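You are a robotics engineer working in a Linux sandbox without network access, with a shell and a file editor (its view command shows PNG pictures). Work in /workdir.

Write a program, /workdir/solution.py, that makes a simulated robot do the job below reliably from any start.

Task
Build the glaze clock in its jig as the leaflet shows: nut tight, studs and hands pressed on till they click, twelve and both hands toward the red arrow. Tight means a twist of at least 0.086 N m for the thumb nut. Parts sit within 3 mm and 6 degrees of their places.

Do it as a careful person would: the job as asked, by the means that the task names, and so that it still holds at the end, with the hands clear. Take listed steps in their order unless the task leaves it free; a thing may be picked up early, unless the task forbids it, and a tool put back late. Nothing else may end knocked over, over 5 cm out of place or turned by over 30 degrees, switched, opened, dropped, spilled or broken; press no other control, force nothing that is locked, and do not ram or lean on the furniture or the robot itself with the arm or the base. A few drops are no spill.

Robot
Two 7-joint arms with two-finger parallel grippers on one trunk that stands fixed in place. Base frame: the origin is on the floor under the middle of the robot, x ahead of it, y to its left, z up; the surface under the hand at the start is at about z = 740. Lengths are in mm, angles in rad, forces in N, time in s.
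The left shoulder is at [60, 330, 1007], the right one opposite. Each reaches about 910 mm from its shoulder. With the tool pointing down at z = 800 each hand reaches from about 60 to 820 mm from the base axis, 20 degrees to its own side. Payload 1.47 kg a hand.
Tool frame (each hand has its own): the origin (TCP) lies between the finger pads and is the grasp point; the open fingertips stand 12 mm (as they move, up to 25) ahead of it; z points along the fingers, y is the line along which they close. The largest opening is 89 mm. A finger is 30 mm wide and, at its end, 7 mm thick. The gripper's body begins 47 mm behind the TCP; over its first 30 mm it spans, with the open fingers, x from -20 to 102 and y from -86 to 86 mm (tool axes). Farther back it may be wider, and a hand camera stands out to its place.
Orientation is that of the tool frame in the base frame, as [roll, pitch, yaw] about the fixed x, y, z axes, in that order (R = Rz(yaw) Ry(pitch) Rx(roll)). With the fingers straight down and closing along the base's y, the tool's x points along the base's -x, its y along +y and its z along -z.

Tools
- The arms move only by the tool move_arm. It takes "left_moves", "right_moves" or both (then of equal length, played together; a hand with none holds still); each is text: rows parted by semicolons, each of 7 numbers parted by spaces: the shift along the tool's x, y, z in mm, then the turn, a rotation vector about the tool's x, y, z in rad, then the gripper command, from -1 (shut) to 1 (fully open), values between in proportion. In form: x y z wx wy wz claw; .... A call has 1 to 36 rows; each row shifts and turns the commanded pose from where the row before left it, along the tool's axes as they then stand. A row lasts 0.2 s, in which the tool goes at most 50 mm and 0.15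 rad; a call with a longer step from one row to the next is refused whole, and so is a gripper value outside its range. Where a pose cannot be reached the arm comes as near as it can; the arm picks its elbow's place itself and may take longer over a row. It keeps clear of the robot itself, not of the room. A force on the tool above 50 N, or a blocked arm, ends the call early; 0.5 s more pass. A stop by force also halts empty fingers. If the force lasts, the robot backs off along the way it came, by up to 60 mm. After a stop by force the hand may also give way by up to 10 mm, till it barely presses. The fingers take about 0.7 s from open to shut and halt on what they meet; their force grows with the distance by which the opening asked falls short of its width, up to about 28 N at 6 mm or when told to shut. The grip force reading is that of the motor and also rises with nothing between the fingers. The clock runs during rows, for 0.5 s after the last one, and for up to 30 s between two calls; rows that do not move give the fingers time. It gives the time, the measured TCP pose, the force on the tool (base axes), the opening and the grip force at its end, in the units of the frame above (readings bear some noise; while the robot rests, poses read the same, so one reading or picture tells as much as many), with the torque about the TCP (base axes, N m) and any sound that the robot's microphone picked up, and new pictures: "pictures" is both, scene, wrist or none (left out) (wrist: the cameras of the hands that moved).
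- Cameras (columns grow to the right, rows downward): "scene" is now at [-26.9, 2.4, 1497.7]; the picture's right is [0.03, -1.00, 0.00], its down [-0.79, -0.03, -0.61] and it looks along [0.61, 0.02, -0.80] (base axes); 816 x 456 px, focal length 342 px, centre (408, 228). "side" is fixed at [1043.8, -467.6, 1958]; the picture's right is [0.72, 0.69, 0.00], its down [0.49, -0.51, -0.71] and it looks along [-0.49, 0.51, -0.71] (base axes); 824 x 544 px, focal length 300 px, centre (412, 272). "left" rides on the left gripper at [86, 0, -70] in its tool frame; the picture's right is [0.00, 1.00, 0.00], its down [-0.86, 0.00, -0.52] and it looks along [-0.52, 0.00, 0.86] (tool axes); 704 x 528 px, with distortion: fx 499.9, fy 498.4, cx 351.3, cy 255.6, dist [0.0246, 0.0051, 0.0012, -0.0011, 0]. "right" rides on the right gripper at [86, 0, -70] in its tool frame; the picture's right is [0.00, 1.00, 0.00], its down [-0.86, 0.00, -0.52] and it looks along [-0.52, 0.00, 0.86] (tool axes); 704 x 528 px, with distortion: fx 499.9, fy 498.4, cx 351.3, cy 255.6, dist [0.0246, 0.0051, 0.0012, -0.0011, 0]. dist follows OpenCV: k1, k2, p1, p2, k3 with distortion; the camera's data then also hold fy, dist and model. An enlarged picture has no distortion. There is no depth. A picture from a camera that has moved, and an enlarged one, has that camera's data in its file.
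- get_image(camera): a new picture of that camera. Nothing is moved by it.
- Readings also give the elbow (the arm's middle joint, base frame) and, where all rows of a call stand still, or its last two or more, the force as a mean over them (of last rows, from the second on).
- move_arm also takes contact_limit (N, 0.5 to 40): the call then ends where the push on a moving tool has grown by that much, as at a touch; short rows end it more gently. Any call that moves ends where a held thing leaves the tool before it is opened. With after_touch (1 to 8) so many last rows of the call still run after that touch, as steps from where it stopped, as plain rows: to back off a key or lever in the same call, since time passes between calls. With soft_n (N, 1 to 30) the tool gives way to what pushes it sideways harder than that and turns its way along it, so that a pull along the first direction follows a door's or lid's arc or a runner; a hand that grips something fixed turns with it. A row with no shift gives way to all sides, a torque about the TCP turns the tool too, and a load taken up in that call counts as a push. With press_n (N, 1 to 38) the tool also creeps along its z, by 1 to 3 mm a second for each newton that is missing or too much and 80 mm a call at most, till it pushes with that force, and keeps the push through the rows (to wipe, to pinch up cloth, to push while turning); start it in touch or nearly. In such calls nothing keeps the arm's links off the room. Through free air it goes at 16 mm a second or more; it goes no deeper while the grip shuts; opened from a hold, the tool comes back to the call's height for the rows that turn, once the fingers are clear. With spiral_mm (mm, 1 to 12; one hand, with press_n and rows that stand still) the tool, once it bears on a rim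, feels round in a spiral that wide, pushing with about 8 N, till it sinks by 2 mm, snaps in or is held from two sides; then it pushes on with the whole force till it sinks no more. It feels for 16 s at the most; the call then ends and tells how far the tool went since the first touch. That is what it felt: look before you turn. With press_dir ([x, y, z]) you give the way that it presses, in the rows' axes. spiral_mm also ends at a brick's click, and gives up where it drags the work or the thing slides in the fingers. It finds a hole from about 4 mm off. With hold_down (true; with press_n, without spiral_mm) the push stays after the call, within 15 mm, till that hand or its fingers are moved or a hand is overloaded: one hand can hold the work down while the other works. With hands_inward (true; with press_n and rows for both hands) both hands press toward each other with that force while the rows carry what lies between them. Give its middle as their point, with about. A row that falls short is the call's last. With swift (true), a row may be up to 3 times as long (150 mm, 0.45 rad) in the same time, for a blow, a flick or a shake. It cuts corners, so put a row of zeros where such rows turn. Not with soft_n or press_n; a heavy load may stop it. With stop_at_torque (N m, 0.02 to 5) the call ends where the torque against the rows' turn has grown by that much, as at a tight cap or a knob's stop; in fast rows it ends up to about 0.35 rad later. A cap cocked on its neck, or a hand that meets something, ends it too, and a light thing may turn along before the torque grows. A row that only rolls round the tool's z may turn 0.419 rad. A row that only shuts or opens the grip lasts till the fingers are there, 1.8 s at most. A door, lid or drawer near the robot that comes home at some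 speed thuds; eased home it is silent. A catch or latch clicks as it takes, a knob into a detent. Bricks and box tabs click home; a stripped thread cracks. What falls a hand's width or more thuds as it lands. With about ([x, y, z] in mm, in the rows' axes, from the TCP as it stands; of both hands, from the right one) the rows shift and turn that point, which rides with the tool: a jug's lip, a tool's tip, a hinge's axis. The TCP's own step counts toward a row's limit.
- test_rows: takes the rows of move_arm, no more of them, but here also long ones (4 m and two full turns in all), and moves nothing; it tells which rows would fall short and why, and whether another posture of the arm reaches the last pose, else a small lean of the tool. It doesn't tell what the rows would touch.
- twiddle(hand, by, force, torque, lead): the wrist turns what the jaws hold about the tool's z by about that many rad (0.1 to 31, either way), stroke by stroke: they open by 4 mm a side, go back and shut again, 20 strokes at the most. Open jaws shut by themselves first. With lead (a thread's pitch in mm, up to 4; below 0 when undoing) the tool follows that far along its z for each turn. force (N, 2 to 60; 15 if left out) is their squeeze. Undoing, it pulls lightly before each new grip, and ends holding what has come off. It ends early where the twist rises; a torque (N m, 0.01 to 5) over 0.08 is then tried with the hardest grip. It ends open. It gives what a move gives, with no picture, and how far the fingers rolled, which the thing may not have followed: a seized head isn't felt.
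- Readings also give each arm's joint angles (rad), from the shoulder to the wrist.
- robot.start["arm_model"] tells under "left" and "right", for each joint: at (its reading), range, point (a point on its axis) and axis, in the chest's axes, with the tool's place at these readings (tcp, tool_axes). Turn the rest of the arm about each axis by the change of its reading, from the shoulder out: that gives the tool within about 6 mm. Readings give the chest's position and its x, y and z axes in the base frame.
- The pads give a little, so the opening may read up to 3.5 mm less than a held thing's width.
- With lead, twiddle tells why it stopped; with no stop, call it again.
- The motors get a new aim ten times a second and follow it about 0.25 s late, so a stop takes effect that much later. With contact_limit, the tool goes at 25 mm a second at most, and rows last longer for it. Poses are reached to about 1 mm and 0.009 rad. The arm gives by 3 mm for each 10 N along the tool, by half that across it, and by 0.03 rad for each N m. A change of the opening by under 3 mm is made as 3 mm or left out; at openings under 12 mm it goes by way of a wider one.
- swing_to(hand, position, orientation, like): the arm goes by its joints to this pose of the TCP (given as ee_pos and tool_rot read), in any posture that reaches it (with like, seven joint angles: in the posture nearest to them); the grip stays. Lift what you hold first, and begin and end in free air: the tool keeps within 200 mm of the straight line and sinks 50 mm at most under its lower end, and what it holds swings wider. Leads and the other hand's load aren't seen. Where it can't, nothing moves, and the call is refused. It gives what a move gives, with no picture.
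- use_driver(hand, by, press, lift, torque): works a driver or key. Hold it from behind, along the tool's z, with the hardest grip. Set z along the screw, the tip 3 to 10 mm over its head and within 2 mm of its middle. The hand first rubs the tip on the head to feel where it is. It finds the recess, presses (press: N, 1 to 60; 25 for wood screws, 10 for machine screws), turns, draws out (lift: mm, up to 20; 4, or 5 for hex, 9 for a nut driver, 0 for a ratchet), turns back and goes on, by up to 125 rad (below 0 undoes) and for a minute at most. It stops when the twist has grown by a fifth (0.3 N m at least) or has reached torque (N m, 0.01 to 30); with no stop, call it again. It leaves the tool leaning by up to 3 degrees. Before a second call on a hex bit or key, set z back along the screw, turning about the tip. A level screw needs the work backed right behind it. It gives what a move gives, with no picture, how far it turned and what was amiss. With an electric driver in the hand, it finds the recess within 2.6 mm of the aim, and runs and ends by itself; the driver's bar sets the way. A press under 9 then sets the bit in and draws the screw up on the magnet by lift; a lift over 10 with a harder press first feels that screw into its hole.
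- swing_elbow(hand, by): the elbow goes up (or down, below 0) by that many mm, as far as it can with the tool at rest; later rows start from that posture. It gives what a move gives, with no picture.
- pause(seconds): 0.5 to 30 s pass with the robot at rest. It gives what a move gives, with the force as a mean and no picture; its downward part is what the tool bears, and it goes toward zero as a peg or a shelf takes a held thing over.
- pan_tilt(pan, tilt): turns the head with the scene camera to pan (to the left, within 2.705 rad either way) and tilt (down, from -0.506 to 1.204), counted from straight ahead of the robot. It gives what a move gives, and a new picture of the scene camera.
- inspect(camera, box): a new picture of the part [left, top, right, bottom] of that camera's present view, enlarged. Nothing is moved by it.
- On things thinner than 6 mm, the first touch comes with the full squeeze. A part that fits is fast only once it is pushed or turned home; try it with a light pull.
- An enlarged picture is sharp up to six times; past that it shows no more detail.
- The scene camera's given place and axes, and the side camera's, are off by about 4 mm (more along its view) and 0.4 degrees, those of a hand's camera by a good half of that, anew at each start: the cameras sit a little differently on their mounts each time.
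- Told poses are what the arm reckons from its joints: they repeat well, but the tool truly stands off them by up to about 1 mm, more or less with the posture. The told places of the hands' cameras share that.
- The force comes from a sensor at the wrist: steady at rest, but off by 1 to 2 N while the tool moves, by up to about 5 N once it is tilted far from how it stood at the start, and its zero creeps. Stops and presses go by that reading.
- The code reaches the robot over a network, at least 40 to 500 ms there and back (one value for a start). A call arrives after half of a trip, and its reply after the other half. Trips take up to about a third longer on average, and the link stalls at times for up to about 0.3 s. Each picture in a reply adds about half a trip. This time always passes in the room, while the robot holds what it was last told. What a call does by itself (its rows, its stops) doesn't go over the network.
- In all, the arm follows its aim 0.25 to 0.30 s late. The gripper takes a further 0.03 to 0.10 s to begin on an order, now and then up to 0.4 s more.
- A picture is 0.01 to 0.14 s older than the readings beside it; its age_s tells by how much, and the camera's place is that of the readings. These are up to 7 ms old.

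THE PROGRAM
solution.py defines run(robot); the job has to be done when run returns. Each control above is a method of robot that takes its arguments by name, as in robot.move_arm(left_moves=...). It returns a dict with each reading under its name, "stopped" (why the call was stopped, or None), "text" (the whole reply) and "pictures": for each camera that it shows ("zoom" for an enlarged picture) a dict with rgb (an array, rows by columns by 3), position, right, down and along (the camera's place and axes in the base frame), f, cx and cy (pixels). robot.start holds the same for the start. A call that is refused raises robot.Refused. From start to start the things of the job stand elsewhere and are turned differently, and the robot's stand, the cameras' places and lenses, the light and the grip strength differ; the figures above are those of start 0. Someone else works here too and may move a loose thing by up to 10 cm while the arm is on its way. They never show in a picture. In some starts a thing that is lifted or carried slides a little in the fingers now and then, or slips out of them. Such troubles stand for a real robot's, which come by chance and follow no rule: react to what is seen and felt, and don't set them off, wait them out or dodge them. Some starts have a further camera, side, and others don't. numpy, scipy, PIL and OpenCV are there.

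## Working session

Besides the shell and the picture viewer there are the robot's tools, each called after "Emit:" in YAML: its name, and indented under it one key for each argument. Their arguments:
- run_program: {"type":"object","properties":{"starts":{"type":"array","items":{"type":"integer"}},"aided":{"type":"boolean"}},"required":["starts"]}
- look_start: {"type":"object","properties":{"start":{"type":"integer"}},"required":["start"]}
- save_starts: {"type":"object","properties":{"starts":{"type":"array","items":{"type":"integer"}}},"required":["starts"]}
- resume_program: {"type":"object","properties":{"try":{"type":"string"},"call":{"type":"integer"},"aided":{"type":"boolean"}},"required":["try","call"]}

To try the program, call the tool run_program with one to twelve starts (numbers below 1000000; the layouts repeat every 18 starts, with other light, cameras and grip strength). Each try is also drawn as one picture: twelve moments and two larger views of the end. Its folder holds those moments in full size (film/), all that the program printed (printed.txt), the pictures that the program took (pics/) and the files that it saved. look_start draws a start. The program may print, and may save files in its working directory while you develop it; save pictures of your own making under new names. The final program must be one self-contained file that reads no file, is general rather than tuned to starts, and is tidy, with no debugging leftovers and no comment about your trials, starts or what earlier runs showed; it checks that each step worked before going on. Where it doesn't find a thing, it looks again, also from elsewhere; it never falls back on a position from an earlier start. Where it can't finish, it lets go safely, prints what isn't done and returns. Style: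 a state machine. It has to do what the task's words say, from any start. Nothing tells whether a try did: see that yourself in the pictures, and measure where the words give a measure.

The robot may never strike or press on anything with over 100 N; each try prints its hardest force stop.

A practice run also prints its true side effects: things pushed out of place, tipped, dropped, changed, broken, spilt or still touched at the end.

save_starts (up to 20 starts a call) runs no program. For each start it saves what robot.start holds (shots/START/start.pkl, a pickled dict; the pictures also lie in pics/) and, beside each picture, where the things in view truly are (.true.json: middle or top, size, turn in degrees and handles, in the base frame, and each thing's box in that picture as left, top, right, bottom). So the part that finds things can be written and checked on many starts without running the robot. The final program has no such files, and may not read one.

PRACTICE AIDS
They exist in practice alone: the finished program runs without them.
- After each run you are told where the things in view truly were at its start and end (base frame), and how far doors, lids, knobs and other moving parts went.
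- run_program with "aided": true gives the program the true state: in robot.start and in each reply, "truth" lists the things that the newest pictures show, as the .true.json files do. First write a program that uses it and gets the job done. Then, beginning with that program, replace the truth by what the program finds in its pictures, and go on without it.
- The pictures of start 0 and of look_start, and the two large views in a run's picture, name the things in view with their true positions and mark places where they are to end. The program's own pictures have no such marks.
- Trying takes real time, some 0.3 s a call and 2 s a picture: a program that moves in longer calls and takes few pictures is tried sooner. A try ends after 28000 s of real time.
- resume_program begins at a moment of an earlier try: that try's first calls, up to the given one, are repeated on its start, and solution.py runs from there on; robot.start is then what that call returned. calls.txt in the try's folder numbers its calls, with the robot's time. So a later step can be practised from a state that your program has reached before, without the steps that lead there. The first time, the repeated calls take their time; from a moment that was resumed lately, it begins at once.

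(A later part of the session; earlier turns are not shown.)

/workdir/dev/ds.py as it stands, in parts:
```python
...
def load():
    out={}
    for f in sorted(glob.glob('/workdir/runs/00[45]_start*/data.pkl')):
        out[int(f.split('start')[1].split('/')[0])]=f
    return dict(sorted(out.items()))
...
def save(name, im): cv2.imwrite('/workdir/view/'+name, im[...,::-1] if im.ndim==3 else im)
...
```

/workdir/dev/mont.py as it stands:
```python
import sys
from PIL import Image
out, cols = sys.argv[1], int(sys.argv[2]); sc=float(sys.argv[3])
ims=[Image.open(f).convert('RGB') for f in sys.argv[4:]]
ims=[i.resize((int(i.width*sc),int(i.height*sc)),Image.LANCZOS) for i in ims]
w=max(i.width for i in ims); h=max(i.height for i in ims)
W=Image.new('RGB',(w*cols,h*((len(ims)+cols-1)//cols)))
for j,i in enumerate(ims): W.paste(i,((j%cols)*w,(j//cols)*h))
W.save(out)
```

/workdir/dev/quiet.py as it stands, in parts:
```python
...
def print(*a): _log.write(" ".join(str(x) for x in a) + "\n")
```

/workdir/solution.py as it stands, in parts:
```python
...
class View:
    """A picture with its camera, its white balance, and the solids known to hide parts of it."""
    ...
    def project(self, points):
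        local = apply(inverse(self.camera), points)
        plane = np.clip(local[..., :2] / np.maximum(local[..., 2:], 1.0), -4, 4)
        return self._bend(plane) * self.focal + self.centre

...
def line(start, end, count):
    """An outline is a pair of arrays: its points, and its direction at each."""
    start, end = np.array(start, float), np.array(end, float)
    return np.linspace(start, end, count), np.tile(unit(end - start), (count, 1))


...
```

```bash
cd /workdir && sed -n 2583,2792p solution.py; grep -n "NUT_TORQUE =" solution.py; grep -n "HOUR_HAND\|MINUTE_HAND\|minute" solution.py | head -20
```

```text
    def set_on(self):
        """Holds the part over its place, measures both, and feels it down."""
        crew, bench, part, placing = self.crew, self.bench, self.part, self.placing
        arm, height = placing.arm, bench.first_touch(part)
        spare = arm.load.margin if part in (MOVEMENT, FACE) else 12
        view = crew.show_load(arm, placing.seat, height + spare)
        if part is MOVEMENT:
            crew.measure_jig(view)
        elif part is not FACE:
            crew.measure_face(view, bench.fitted)
        placing.seat = pose(bench.seat(part), placing.seat[:3, :3])
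        arm.clicked = False
        crew.lower(arm, placing.seat, height + (8 if part is FACE else 3))
        if part in (*STUDS, *HANDS):
            return State.PRESS_HOME
        if part is NUT:
            arm.press(4)
            if (arm.tool @ arm.load.held)[2, 3] < placing.seat[2, 3] + 2:
                arm.load.held, placing.retries = NUT.turned_over(arm.load.held), 0
                raise Setback("the nut slides over its thread, so it is upside down")
        self.leave_on_seat(fast=part is not NUT)
        return State.TIGHTEN_NUT if part is NUT else self.checking()

    def leave_on_seat(self, fast):
        """Between studs the fingers open only just enough to come free."""
        placing = self.placed[self.part] = self.placing
        placing.stance, placing.fast = placing.arm.aim, fast
        self.crew.let_go(placing.arm, 3.2 if self.part in STUDS else 12.0)

    def turn_face(self):
        """Turns the loose face on the shaft by its rim, till its twelve points to the arrow."""
        crew, bench = self.crew, self.bench
        seat = flat_pose(place(bench[FACE]), yaw_of(bench[JIG]))
        grip = crew.best_grip(FACE, face_grips([self.placer, self.picker], bench[FACE], seat))
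        tool, arm = crew.shut_on(FACE, grip), grip.arm
        arm.feel_to(pose(place(bench[FACE]), seat[:3, :3]) @ inverse(bench[FACE]) @ tool)
        arm.grip(grip.opening)
        arm.back_off(45 * Z)
        crew.measure_face(crew.look(place(seat), 200, [arm]), bench.fitted)
        return State.NEXT_PART

    def tighten_nut(self):
        """Runs the nut down, two turns at a time, till the twist tells that it is tight."""
        crew, placing = self.crew, self.placing
        middle = place(placing.seat)
        ways = [(arm, fingers_at(middle + 3 * Z, arm.facing(middle), 2 * NUT.radius))
                for arm in (placing.arm, crew.other(placing.arm))]
        arm, tool = next((way for way in ways if way[0].reaches(way[1], 30)), ways[0])
        placing.arm, placing.stance = arm, tool
        crew.travel(arm, lifted(tool, 35), 2 * NUT.radius + 10)
        for _ in range(7):
            if arm.feel_to(pose(place(tool), arm.aim[:3, :3])) > 3:
                raise Setback("the fingers met something beside the nut")
            reply = arm.call("twiddle", hand=arm.side, by=2 * math.tau, force=15, torque=NUT_TORQUE,
                             lead=NUT_PITCH)
            arm.aim, arm.opening = arm.tool, arm.width
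            if "rose to the torque" in reply["text"]:
                placing.fast = True
                arm.back_off(45 * Z)
                return State.CHECK_PART
        raise Setback("the nut does not come tight")

    def press_home(self):
        """Presses the held part in, no harder than it takes to make it click."""
        arm = self.placing.arm
        arm.press_till_click((12, 17, 22))
        self.leave_on_seat(fast=arm.clicked)
        return State.CHECK_PART

    def push_home(self):
        """Pushes on top of a part with the fingertips, which straddle what stands out of it."""
        part, placing = self.part, self.placing
        top = place(placing.seat) + (STUD_TOP if part in STUDS else part.height) * Z
        opening = {WASHER: 12.0, HOUR_HAND: 6.0}.get(part, SHUT)
        arm, tool = self.placer, min((fingers_at(top, yaw_of(placing.stance) + flip, opening)
                                      for flip in (0, math.pi)),
                                     key=lambda tool: strain(self.placer, tool))
        if not arm.reaches(lifted(tool, 30)):
            arm, rotation = placing.arm, placing.stance[:3, :3]
            tool = pose(top - tip_ahead(opening) * rotation[:, 2], rotation)
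        self.crew.travel(arm, lifted(tool, 30), opening)
        arm.move(lifted(tool, 18), step=CAREFUL)
        arm.clicked = False
        arm.feel_to(lifted(tool, -2), 3)
        arm.press_till_click((8,) if part is WASHER else (20, 26, 32))
        placing.fast = arm.clicked or abs(arm.tool[2, 3] - tool[2, 3]) < 1.5
        arm.back_off(45 * Z)
        return State.CHECK_PART

    # Checking

    def checking(self):
        return {MOVEMENT: State.CHECK_MOVEMENT, FACE: State.CHECK_FACE}.get(self.part,
                                                                            State.CHECK_PART)

    def accept(self, frame):
        self.bench[self.part] = frame
        self.bench.fitted.append(self.part)
        return State.NEXT_PART

    def reject(self):
        """From here on the part counts as a loose one again."""
        del self.placed[self.part]
        return Setback(f"the {self.part.name} does not sit in its place")

    def check_movement(self):
        crew, arm, seat = self.crew, self.placing.arm, self.placing.seat
        views = [crew.look_aslant(arm, place(seat), roll) for roll in (0.5, -1.0)]
        fit = fit_outline(views, seat, MOVEMENT.outline, [2, 2, 3, 0, 0, .05], [4, 2, 1, 0.5])
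        if fit.share < 0.55 or not lies_near(fit.frame, seat, 3.8, 0.07):
            raise self.reject()
        for view in views:
            self.bench.see_studs(view, place(seat), 150)
        return self.accept(pose(at_height(place(fit.frame), seat[2, 3]), fit.frame[:3, :3]))

    def check_face(self):
        """It has to lie level in its place, with the shaft standing through it."""
        crew, arm, seat = self.crew, self.placing.arm, self.placing.seat
        views = [crew.look(place(seat), 200, [arm]), crew.look_aslant(arm, place(seat), 0)]
        fit = fit_outline(views, seat, FACE.outline, [2, 2, 4, .05, .05, .05], [5, 3, 2, 1, 0.5])
        if fit.share < 0.55 or not lies_near(fit.frame, seat, 3.5, 0.06):
            raise self.reject()
        if fit_shaft(views[1], upright(fit.frame), 0).share < 0.35:
            self.bench.fitted.remove(MOVEMENT)
            raise self.reject()
        return self.accept(upright(fit.frame))

    def check_part(self):
        """Looks whether the part sits on its seat, and goes on only if it is fast there."""
        crew, bench, part, placing = self.crew, self.bench, self.part, self.placing
        crew.travel(placing.arm, lifted(placing.stance, 50), 50)
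        view = placing.arm.view()
        bench[part] = placing.seat
        crew.measure_face(view, [*bench.fitted, part])
        seat = placing.seat = pose(bench.seat(part), placing.seat[:3, :3])
        fit = part.fit_seated(view, seat)
        shown, proud = fit.share > 0.45, fit.frame[2, 3] - seat[2, 3]
        if shown:
            seated = proud < (2.5 if part in (WASHER, NUT) else part.caught)
        else:
            seated = part is not WASHER       # which alone is neither heard nor felt to go home
        if seated and placing.fast:
            return self.accept(pose(place(seat), fit.frame[:3, :3]) if shown else seat)
        placing.fast = False
        if shown and (part is WASHER or proud < part.caught + 1):
            return State.TIGHTEN_NUT if part is NUT else State.PUSH_HOME
        bench[part] = fit.frame if shown else seat
        raise self.reject()

    def inspect(self):
        """A last look at the whole clock."""
        crew, bench = self.crew, self.bench
        view = crew.look(place(bench[FACE]), 220, [self.placer, self.picker])
        crew.measure_face(view, bench.fitted)
        self.astray = [part.name for part in (FACE, *HANDS) if abs(bench.yaw_error(part)) > 0.1]
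        return State.FINISH

    # When a step has not worked

    def recover(self):
        """Brings the hands clear; what they still hold is tried again, or else put down."""
        crew, bench = self.crew, self.bench
        for arm in (self.placer, self.picker):
            arm.aim = arm.tool
            if arm.load and arm.empty:
                below = bench.on_floor(place(arm.aim @ arm.load.held))
                bench[arm.load.part], arm.load = pose(below), None
            if not arm.load and arm.opening == SHUT and not arm.empty:
                arm.grip(arm.width + 8)
            if arm.aim[2, 3] < TRAVEL_HEIGHT + 60:
                handing_over = abs(arm.aim[2, 1]) > 0.6
                arm.back_off(40 * (-arm.aim[:3, 2] if handing_over else Z))
        for arm in (self.placer, self.picker):
            if arm.twisted and not arm.load and not crew.other(arm).load:
                crew.park(arm)
        given_up = (self.setbacks[self.part] > SETBACKS_FOR_A_PART
                    or self.steps[self.part] >= STEPS_FOR_A_PART)
        if self.placing and self.placing.arm.load and self.placing.retries and not given_up:
            self.placing.retries -= 1
            return State.SET_ON
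        for arm in (self.placer, self.picker):
            if arm.load and arm.load.part in STUDS:
                crew.lay_aside(arm, self.picker)
            elif arm.load and arm.load.part in FITTINGS and (arm.load.askew
                                                             or toppled(arm.load.source)):
                crew.lay_aside(arm, self.placer)
            elif arm.load:
                crew.lay_down(arm, arm.load.source @ inverse(arm.load.held), 45, 12)
        if given_up:
            return State.FINISH
        return State.SURVEY if self.part is None else State.NEXT_PART

    def put_down(self):
        """The last resort: what a hand still holds is felt straight down, and left there."""
        for arm in self.crew.arms:
            with suppress(*TROUBLES):
                arm.aim = arm.tool
                down = arm.between(arm.aim, lifted(arm.aim, TABLE_Z - arm.aim[2, 3]), FEELING)
                if arm.load and arm.play(down, contact_limit=3)["stopped"]:
                    self.crew.let_go(arm, 12)
        return State.DONE

    def finish(self):
        for arm in self.crew.arms:
            self.crew.park(arm)
        return State.DONE


def run(robot):
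    Job(robot).run()
2244:NUT_TORQUE = 0.13                 # N m; safely over what counts as tight
1099:HOUR_HAND = Fitting("hour hand", 6.65, 8, 0, 1.5, 11, 4.5, 4.1, ((4, 2), (23, 4.5), (34, 0)))
1100:MINUTE_HAND = Fitting("minute hand", 6.6, 10, 0, 1.5, 20, 4, 3.15, ((4, 1.7), (35, 3), (50, 0)))
1101:HANDS = (HOUR_HAND, MINUTE_HAND)
1373:        return {MOVEMENT: 30, FACE: 45, HOUR_HAND: 30, MINUTE_HAND: 45}.get(self.part, 0)
1887:        if HOUR_HAND not in mounted:
2386:                covered = part is HOUR_HAND and MINUTE_HAND in self.placed
2656:        opening = {WASHER: 12.0, HOUR_HAND: 6.0}.get(part, SHUT)
```

```bash
cd /workdir && cat > dev/end_hands.py <<'E'
import sys, json, glob, os, numpy as np, cv2
sys.path.insert(0,'.')
from PIL import Image, ImageDraw
import solution as S
C={123:(615,50),124:(565,0),125:(515,100),126:(615,0),127:(665,100),128:(465,50),129:(565,0),130:(665,100),131:(615,-50),132:(465,50),133:(515,50),134:(665,100)}
tiles=[]
for s,c in C.items():
    fs=sorted(glob.glob(f'runs/042_start{s}/pics/*.png'),key=lambda f:int(os.path.basename(f).split('_')[0]))
    f=fs[-1]; p=json.load(open(f[:-4]+'.json')); p['rgb']=np.array(Image.open(f).convert('RGB'))
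    v=S.View(p); k=5
    xs=np.arange(70,-15,-1/k); ys=np.arange(25,-25,-1/k)
    X,Y=np.meshgrid(xs,ys,indexing='ij')
    row=[]
    for z,L in ((796.5,50),(787.5,34)):
        px=v.project(np.stack([X+c[0],Y+c[1],np.full_like(X,z)],-1)).astype(np.float32)
        im=Image.fromarray(cv2.remap(v.rgb,px[...,0],px[...,1],cv2.INTER_CUBIC)); d=ImageDraw.Draw(im)
        o=(25*k,70*k)
        for a,col in ((0,'lime'),(6,'magenta'),(-6,'magenta')):
            a=np.radians(a); d.line([(o[0]-np.sin(a)*(L-6)*k,o[1]-np.cos(a)*(L-6)*k),(o[0]-np.sin(a)*(L+8)*k,o[1]-np.cos(a)*(L+8)*k)],fill=col)
        d.text((3,3),f'{s} z={z}',fill='red'); row.append(im)
    tiles+=row
w,h=tiles[0].size
W=Image.new('RGB',(w*8,h*3))
for j,t in enumerate(tiles): W.paste(t,((j%8)*w,(j//8)*h))
W.save('view/end042_hands.png')
E
python dev/end_hands.py
```

```text
(no output)
```

View /workdir/view/end042_hands.png

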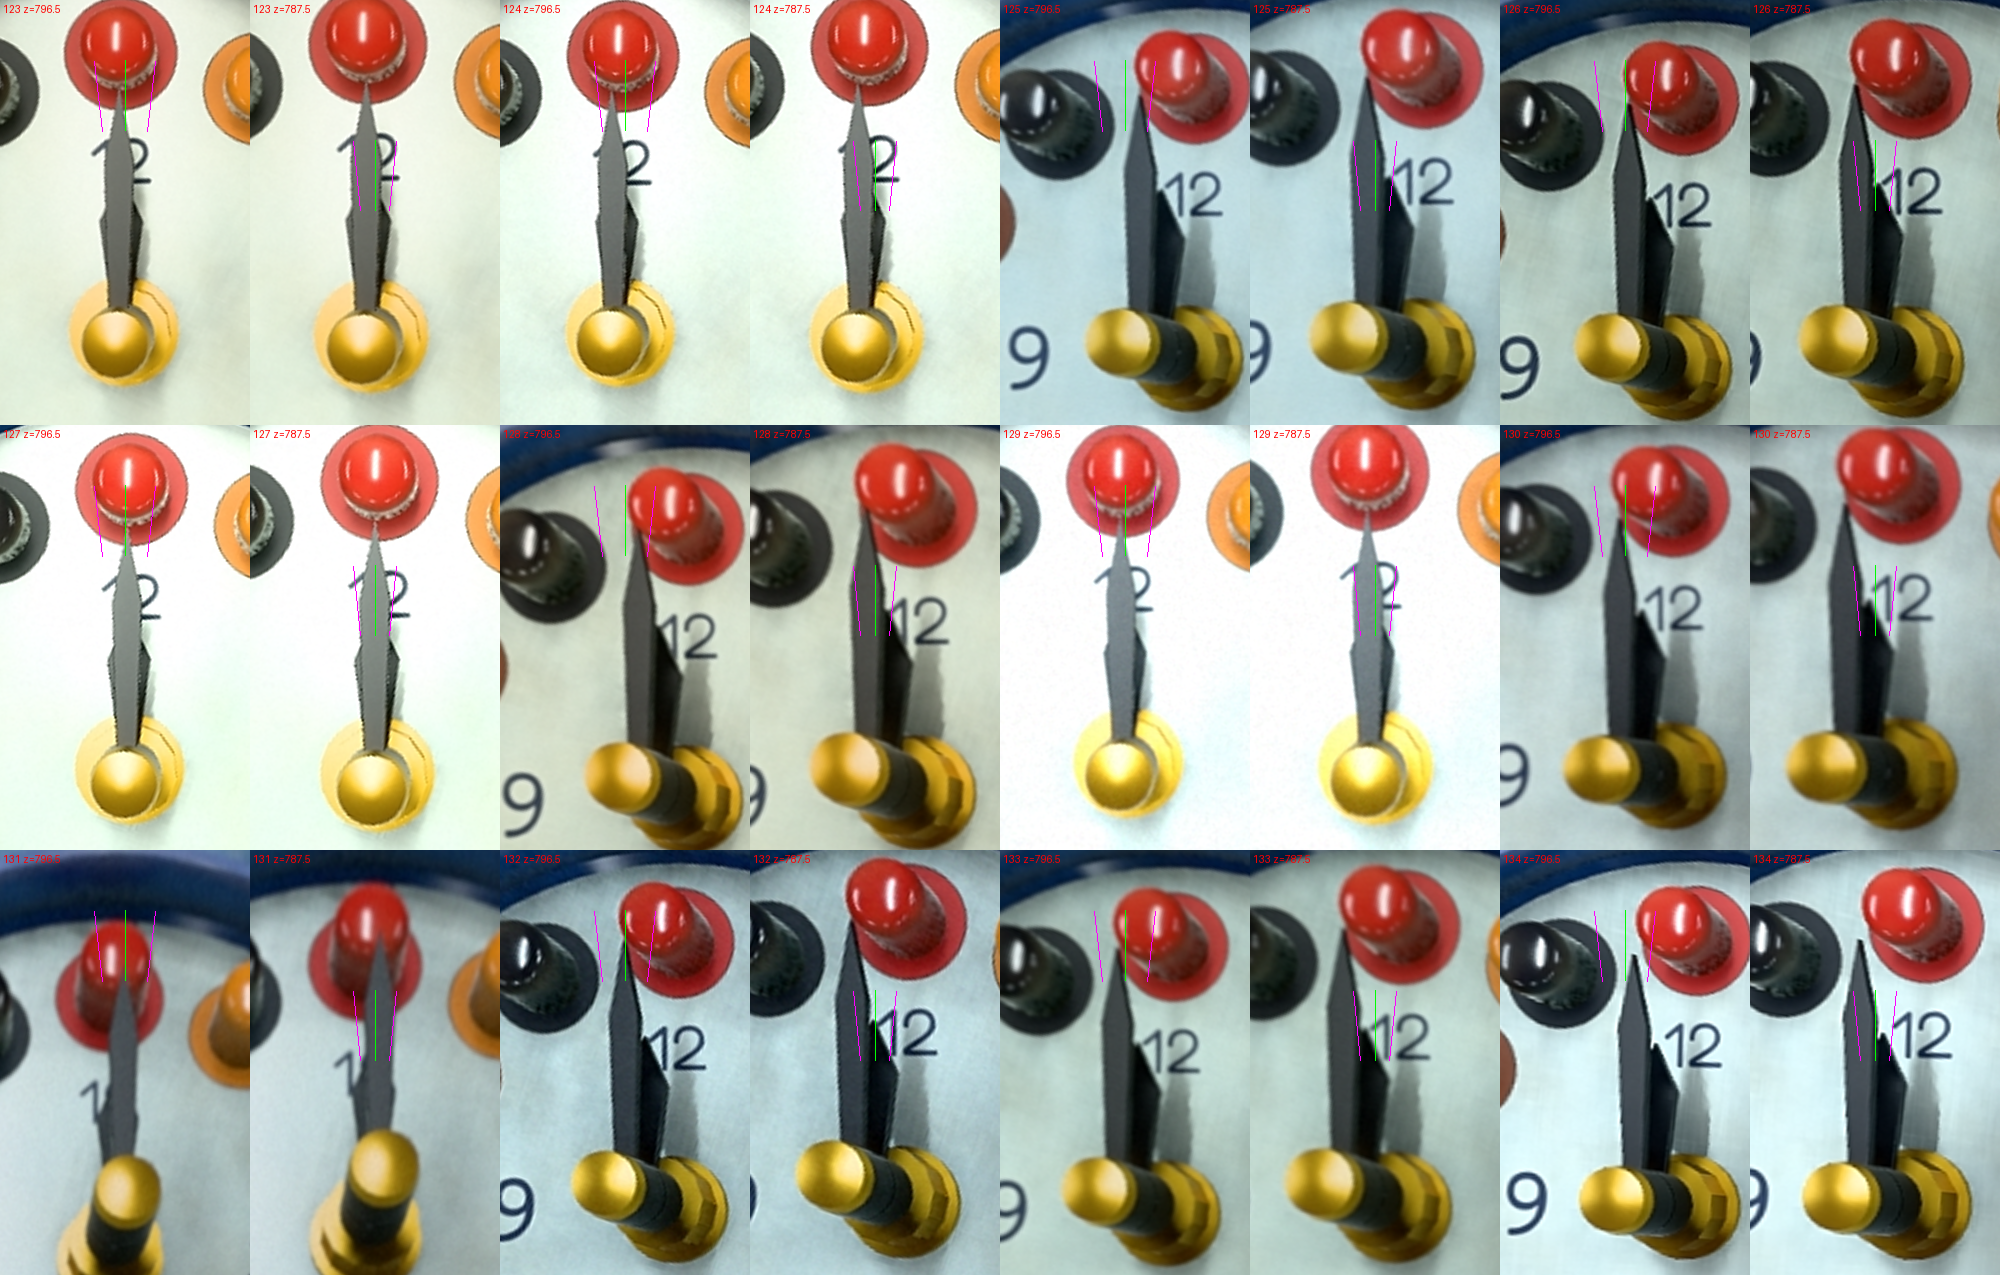

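```bash
cd /workdir && for s in $(seq 123 134); do echo "$s: twiddles: $(grep twiddle runs/042_start$s/calls.txt | awk '{printf "%s@%ds ",$1,$2}')  pics before first twiddle: $(n=$(grep -m1 twiddle runs/042_start$s/calls.txt | cut -d' ' -f1); head -$n runs/042_start$s/calls.txt | grep -c get_image)  total pics $(grep -c get_image runs/042_start$s/calls.txt) inspect $(grep -c inspect runs/042_start$s/calls.txt)"; done; echo; for d in runs/041_start*; do echo "$d: $(grep -m1 twiddle $d/calls.txt | awk '{printf "%s@%ds ",$1,$2}') pics before: $(n=$(grep -m1 twiddle $d/calls.txt | cut -d' ' -f1); head -$n $d/calls.txt | grep -c get_image) total $(grep -c get_image $d/calls.txt)"; done
```

```text
123: twiddles: 176@320s 178@370s 180@419s 182@434s   pics before first twiddle: 30  total pics 110 inspect 6
124: twiddles: 205@446s 207@494s 209@543s 211@564s   pics before first twiddle: 39  total pics 117 inspect 6
125: twiddles: 146@283s 148@331s 150@380s 152@400s   pics before first twiddle: 30  total pics 117 inspect 6
126: twiddles: 128@245s 130@294s 132@343s 134@356s   pics before first twiddle: 26  total pics 102 inspect 6
127: twiddles: 156@322s 158@372s 160@420s 162@441s   pics before first twiddle: 28  total pics 121 inspect 6
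128: twiddles: 146@276s 148@323s 150@371s 152@393s   pics before first twiddle: 28  total pics 112 inspect 6
129: twiddles: 103@183s 105@231s 107@279s 109@299s   pics before first twiddle: 23  total pics 105 inspect 6
130: twiddles: 144@261s 146@309s 148@357s 150@378s   pics before first twiddle: 26  total pics 110 inspect 6
131: twiddles: 125@276s 127@325s 129@374s 131@395s   pics before first twiddle: 25  total pics 109 inspect 6
132: twiddles: 99@186s 101@235s 103@283s 105@303s   pics before first twiddle: 22  total pics 106 inspect 6
133: twiddles: 137@284s 139@332s 141@387s   pics before first twiddle: 27  total pics 111 inspect 6
134: twiddles: 120@242s 122@290s 124@338s 126@360s   pics before first twiddle: 23  total pics 105 inspect 6

runs/041_start111: 97@181s  pics before: 21 total 101
runs/041_start112: 131@280s  pics before: 26 total 110
runs/041_start113: 144@293s  pics before: 28 total 118
runs/041_start114: 110@203s  pics before: 22 total 106
runs/041_start115: 127@252s  pics before: 25 total 120
runs/041_start116: 115@237s  pics before: 24 total 112
runs/041_start117: 130@259s  pics before: 26 total 106
runs/041_start118: 174@331s  pics before: 34 total 120
runs/041_start119: 153@327s  pics before: 32 total 106
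runs/041_start120: 187@394s  pics before: 31 total 111
runs/041_start121: 110@242s  pics before: 24 total 104
runs/041_start122: 105@218s  pics before: 24 total 110
```

```bash
cd /workdir && F=$(ls runs/042_start124/pics | grep png | sort -n | awk -F_ '$1>20 && $1<225' | sed 's#^#runs/042_start124/pics/#'); echo $F | sed 's#runs/042_start124/pics/##g'; python dev/mont.py view/m124.png 7 0.36 $F
```

```text
022_left.png 024_left.png 029_left.png 032_left.png 039_left.png 047_left.png 049_left.png 058_right.png 063_right.png 071_right.png 091_right.png 096_right.png 108_right.png 110_right.png 112_right.png 116_right.png 132_right.png 135_right.png 146_right.png 150_right.png 161_right.png 163_right.png 179_left.png 182_left.png 190_left.png 192_left.png 198_left.png 200_left.png 204_right.png 206_right.png 212_right.png 220_right.png 222_right.png 224_right.png
```

View /workdir/view/m124.png

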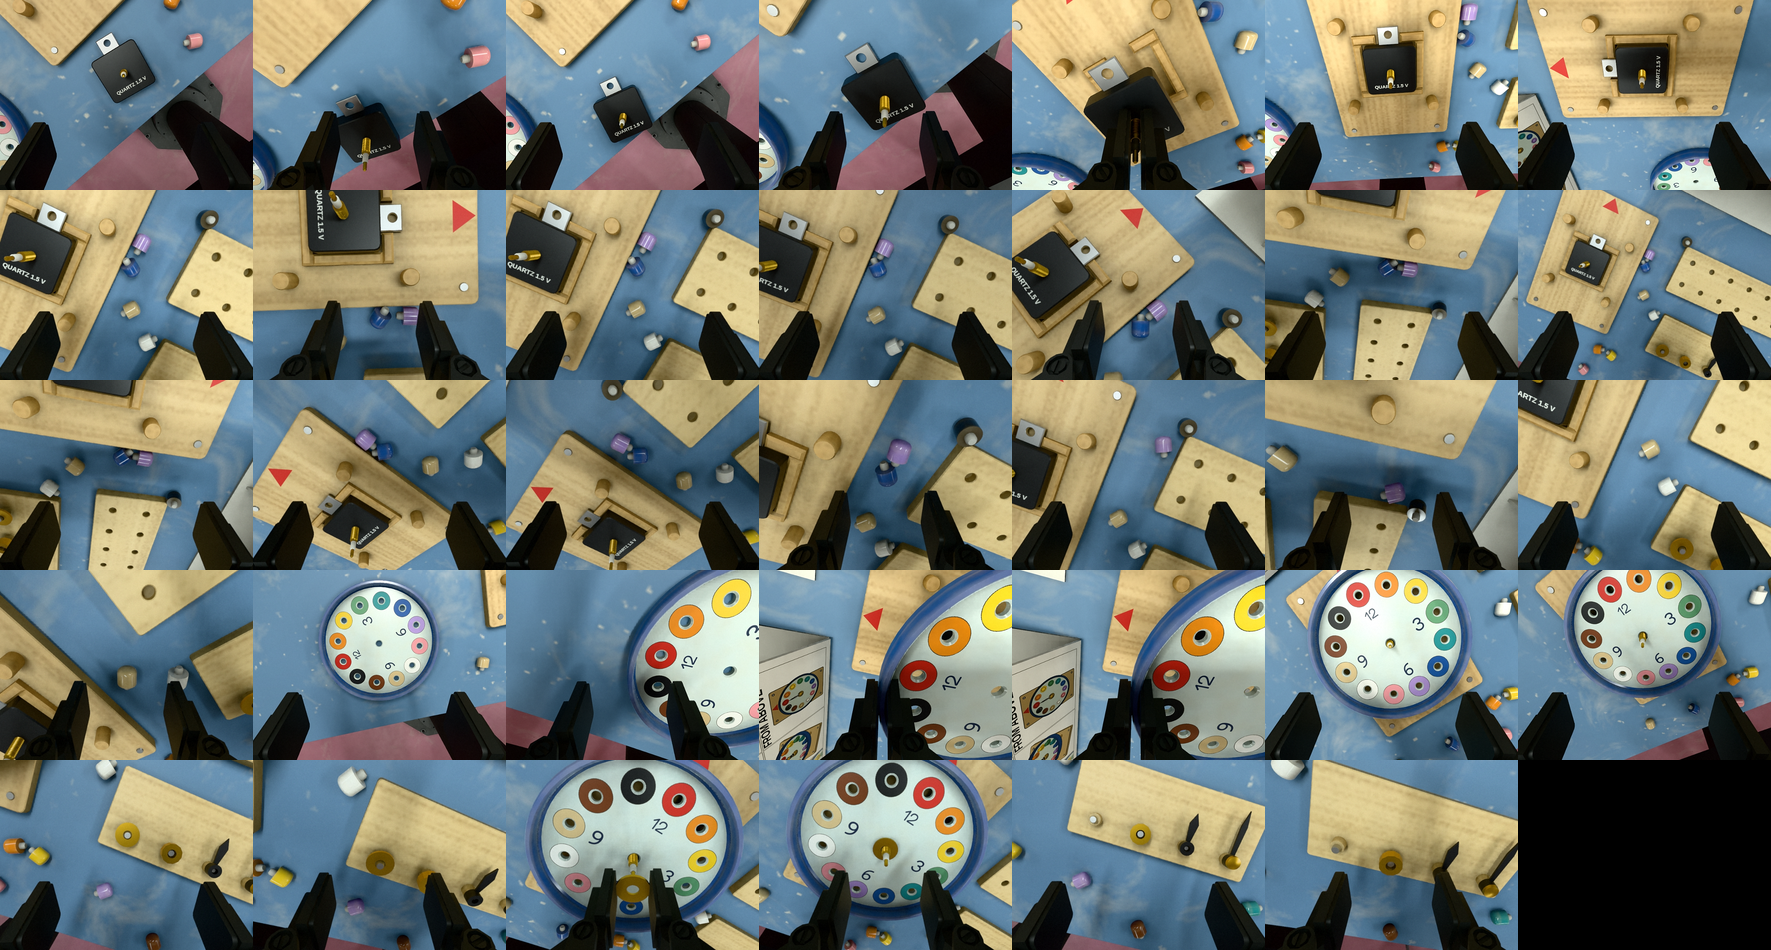

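```bash
cd /workdir && F=$(ls runs/042_start127/pics | grep png | grep -v zoom | sort -n | awk -F_ '$1>20' | sed 's#^#runs/042_start127/pics/#'); echo $F | wc -w; python dev/mont.py view/m127.png 12 0.235 $F; F=$(ls runs/042_start125/pics | grep png | grep -v zoom | sort -n | awk -F_ '$1>20' | sed 's#^#runs/042_start125/pics/#'); python dev/mont.py view/m125.png 12 0.235 $F
```

```text
117
```

View /workdir/view/m127.png

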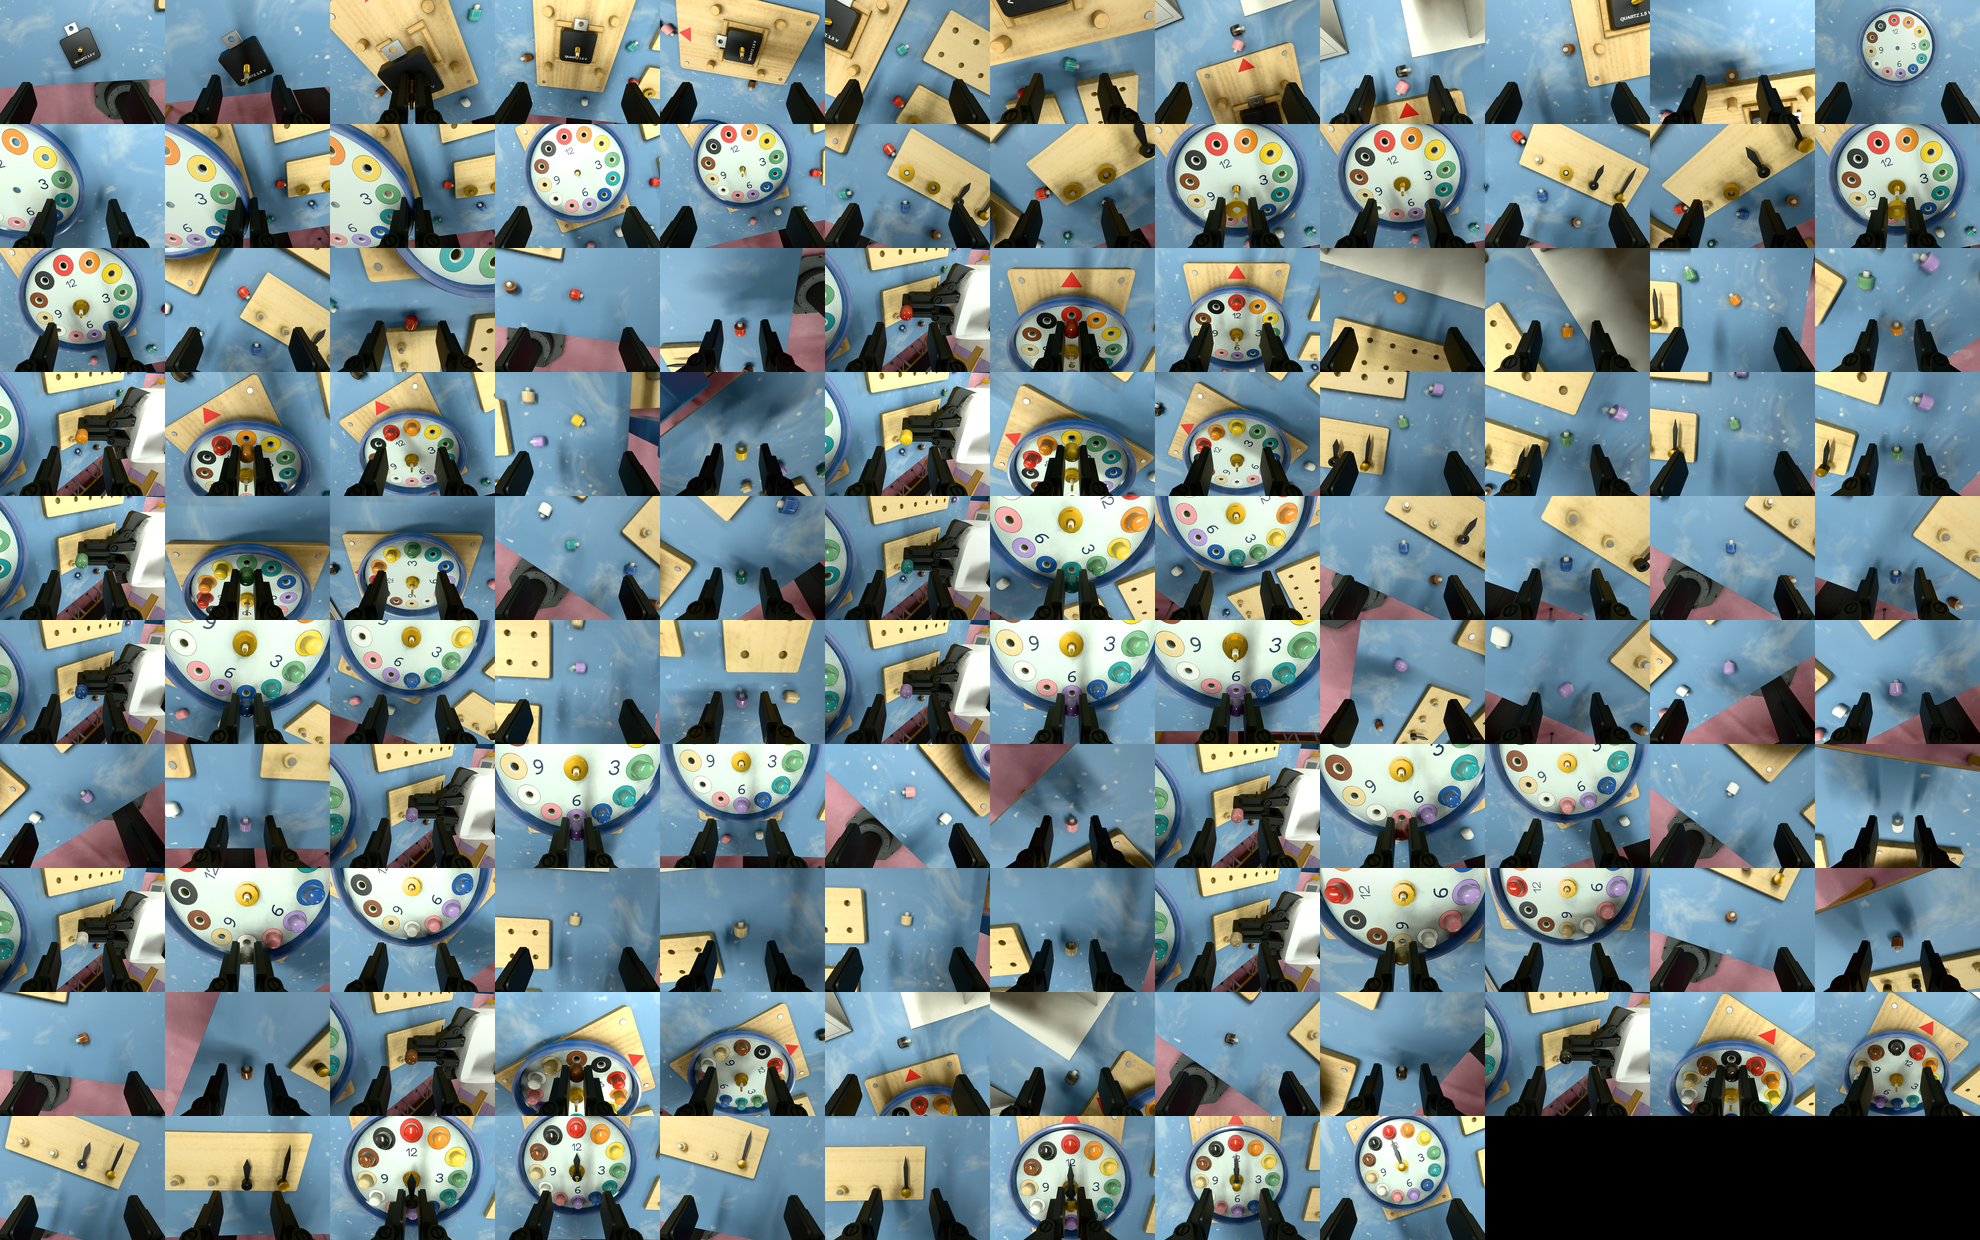

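```bash
cd /workdir && cat > dev/repeats.py <<'E'
import json,glob,os,numpy as np
for s in range(123,135):
    fs=sorted(glob.glob(f'runs/042_start{s}/pics/*.json'),key=lambda f:int(os.path.basename(f).split('_')[0]))
    hs=[]
    for f in fs:
        b=os.path.basename(f)
        if 'left' not in b and 'right' not in b: continue
        p=json.load(open(f))
        if abs(p['right'][2])>0.6 or p['along'][2]>-0.55: hs.append(b[:-5])
    print(s,len(hs),' '.join(hs))
E
python dev/repeats.py; python -c "
import json
for n in ('250','251','252'):
    import glob
    for f in glob.glob('/workdir/runs/042_start127/pics/'+n+'*json'): print(f, json.load(open(f)))"
```

```text
123 12 254_left 292_left 334_left 385_left 424_left 474_left 514_left 553_left 589_left 626_left 681_left 734_left
124 12 285_left 336_left 376_left 415_left 451_left 484_left 519_left 554_left 602_left 640_left 677_left 732_left
125 13 220_left 257_left 316_left 355_left 393_left 432_left 484_left 546_left 583_left 625_left 657_left 698_left 749_left
126 12 184_left 228_left 268_left 326_left 365_left 408_left 449_left 501_left 539_left 574_left 638_left 675_left
127 13 232_left 287_left 327_left 380_left 418_left 469_left 510_left 570_left 608_left 645_left 701_left 752_left 803_left
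128 12 215_left 253_left 292_left 346_left 384_left 438_left 471_left 522_left 578_left 627_left 672_left 711_left
129 13 153_left 192_left 235_left 284_left 315_right 337_left 394_left 431_left 467_left 500_left 551_left 608_left 645_left
130 12 204_left 243_left 293_left 345_left 380_left 433_left 471_left 530_left 576_left 630_left 684_left 721_left
131 13 196_right 225_right 252_right 307_right 363_right 399_right 449_right 486_right 522_right 557_right 596_right 652_right 701_right
132 12 162_left 203_left 251_left 308_left 358_left 395_left 436_left 471_left 518_left 551_left 603_left 650_left
133 12 190_left 225_left 265_left 307_left 343_left 394_left 446_left 483_left 523_left 570_left 606_left 659_left
134 12 192_left 231_left 272_left 311_left 347_left 383_left 438_left 477_left 526_left 579_left 634_left 684_left
```

View /workdir/view/m125.png

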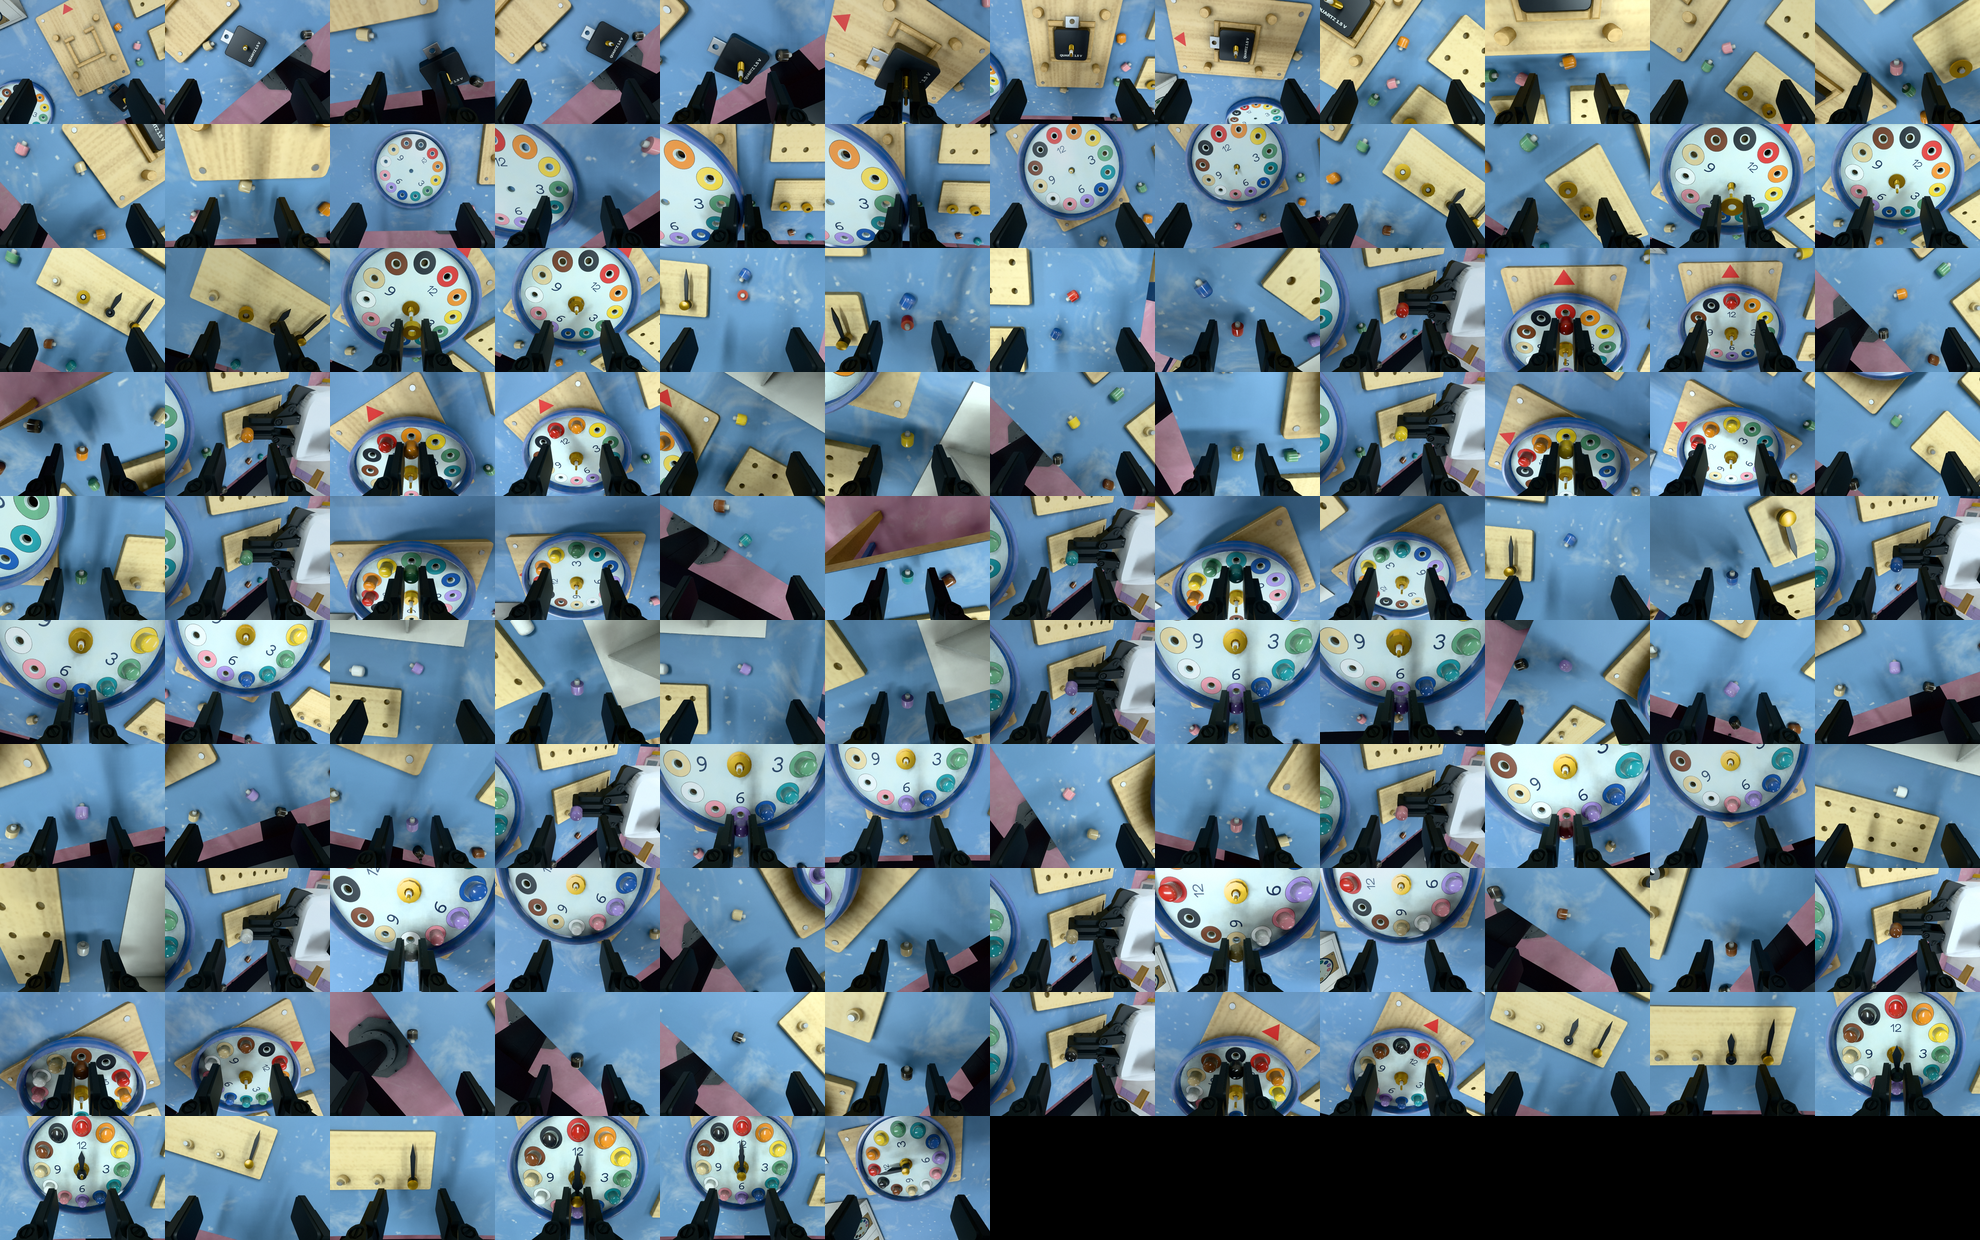

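```bash
cd /workdir && F=$(ls runs/042_start131/pics | grep png | sort -n | awk -F_ '$1>145 && $1<270' | sed 's#^#runs/042_start131/pics/#'); echo $F | sed 's#runs/042_start131/pics/##g'; python dev/mont.py view/m131.png 5 0.5 $F; cmp solution.py runs/042_start134/solution.py && echo "solution.py is the file that ran"
```

```text
166_right.png 168_right.png 170_right.png 182_left.png 184_left.png 196_right.png 207_right.png 219_right.png 223_right.png 225_right.png 240_left.png 242_left.png 252_right.png 265_right.png
solution.py is the file that ran
```

View /workdir/view/m131.png

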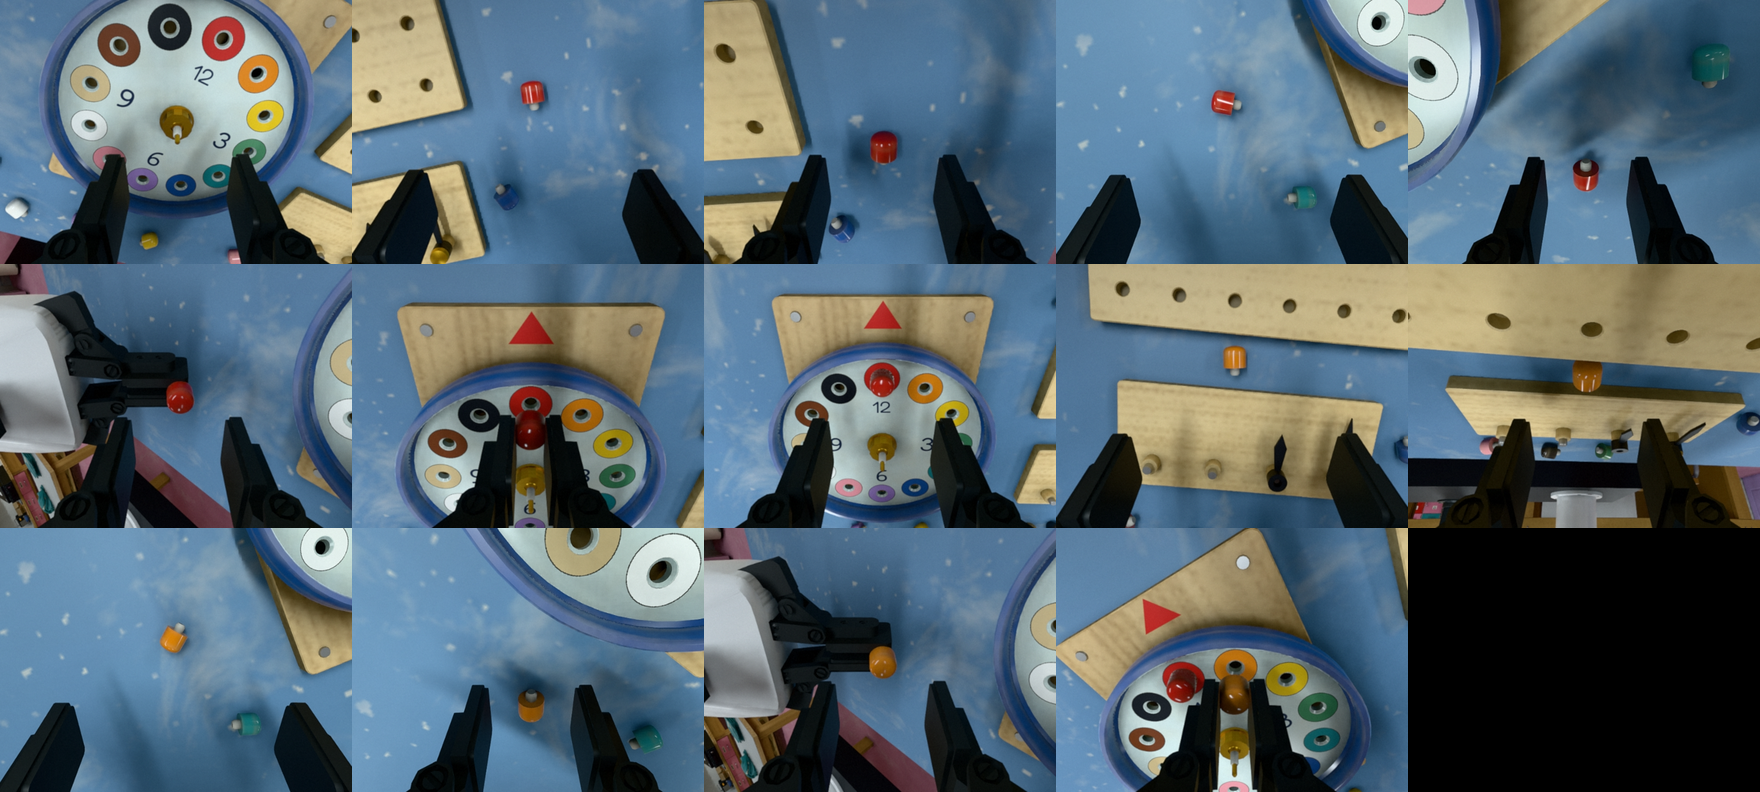

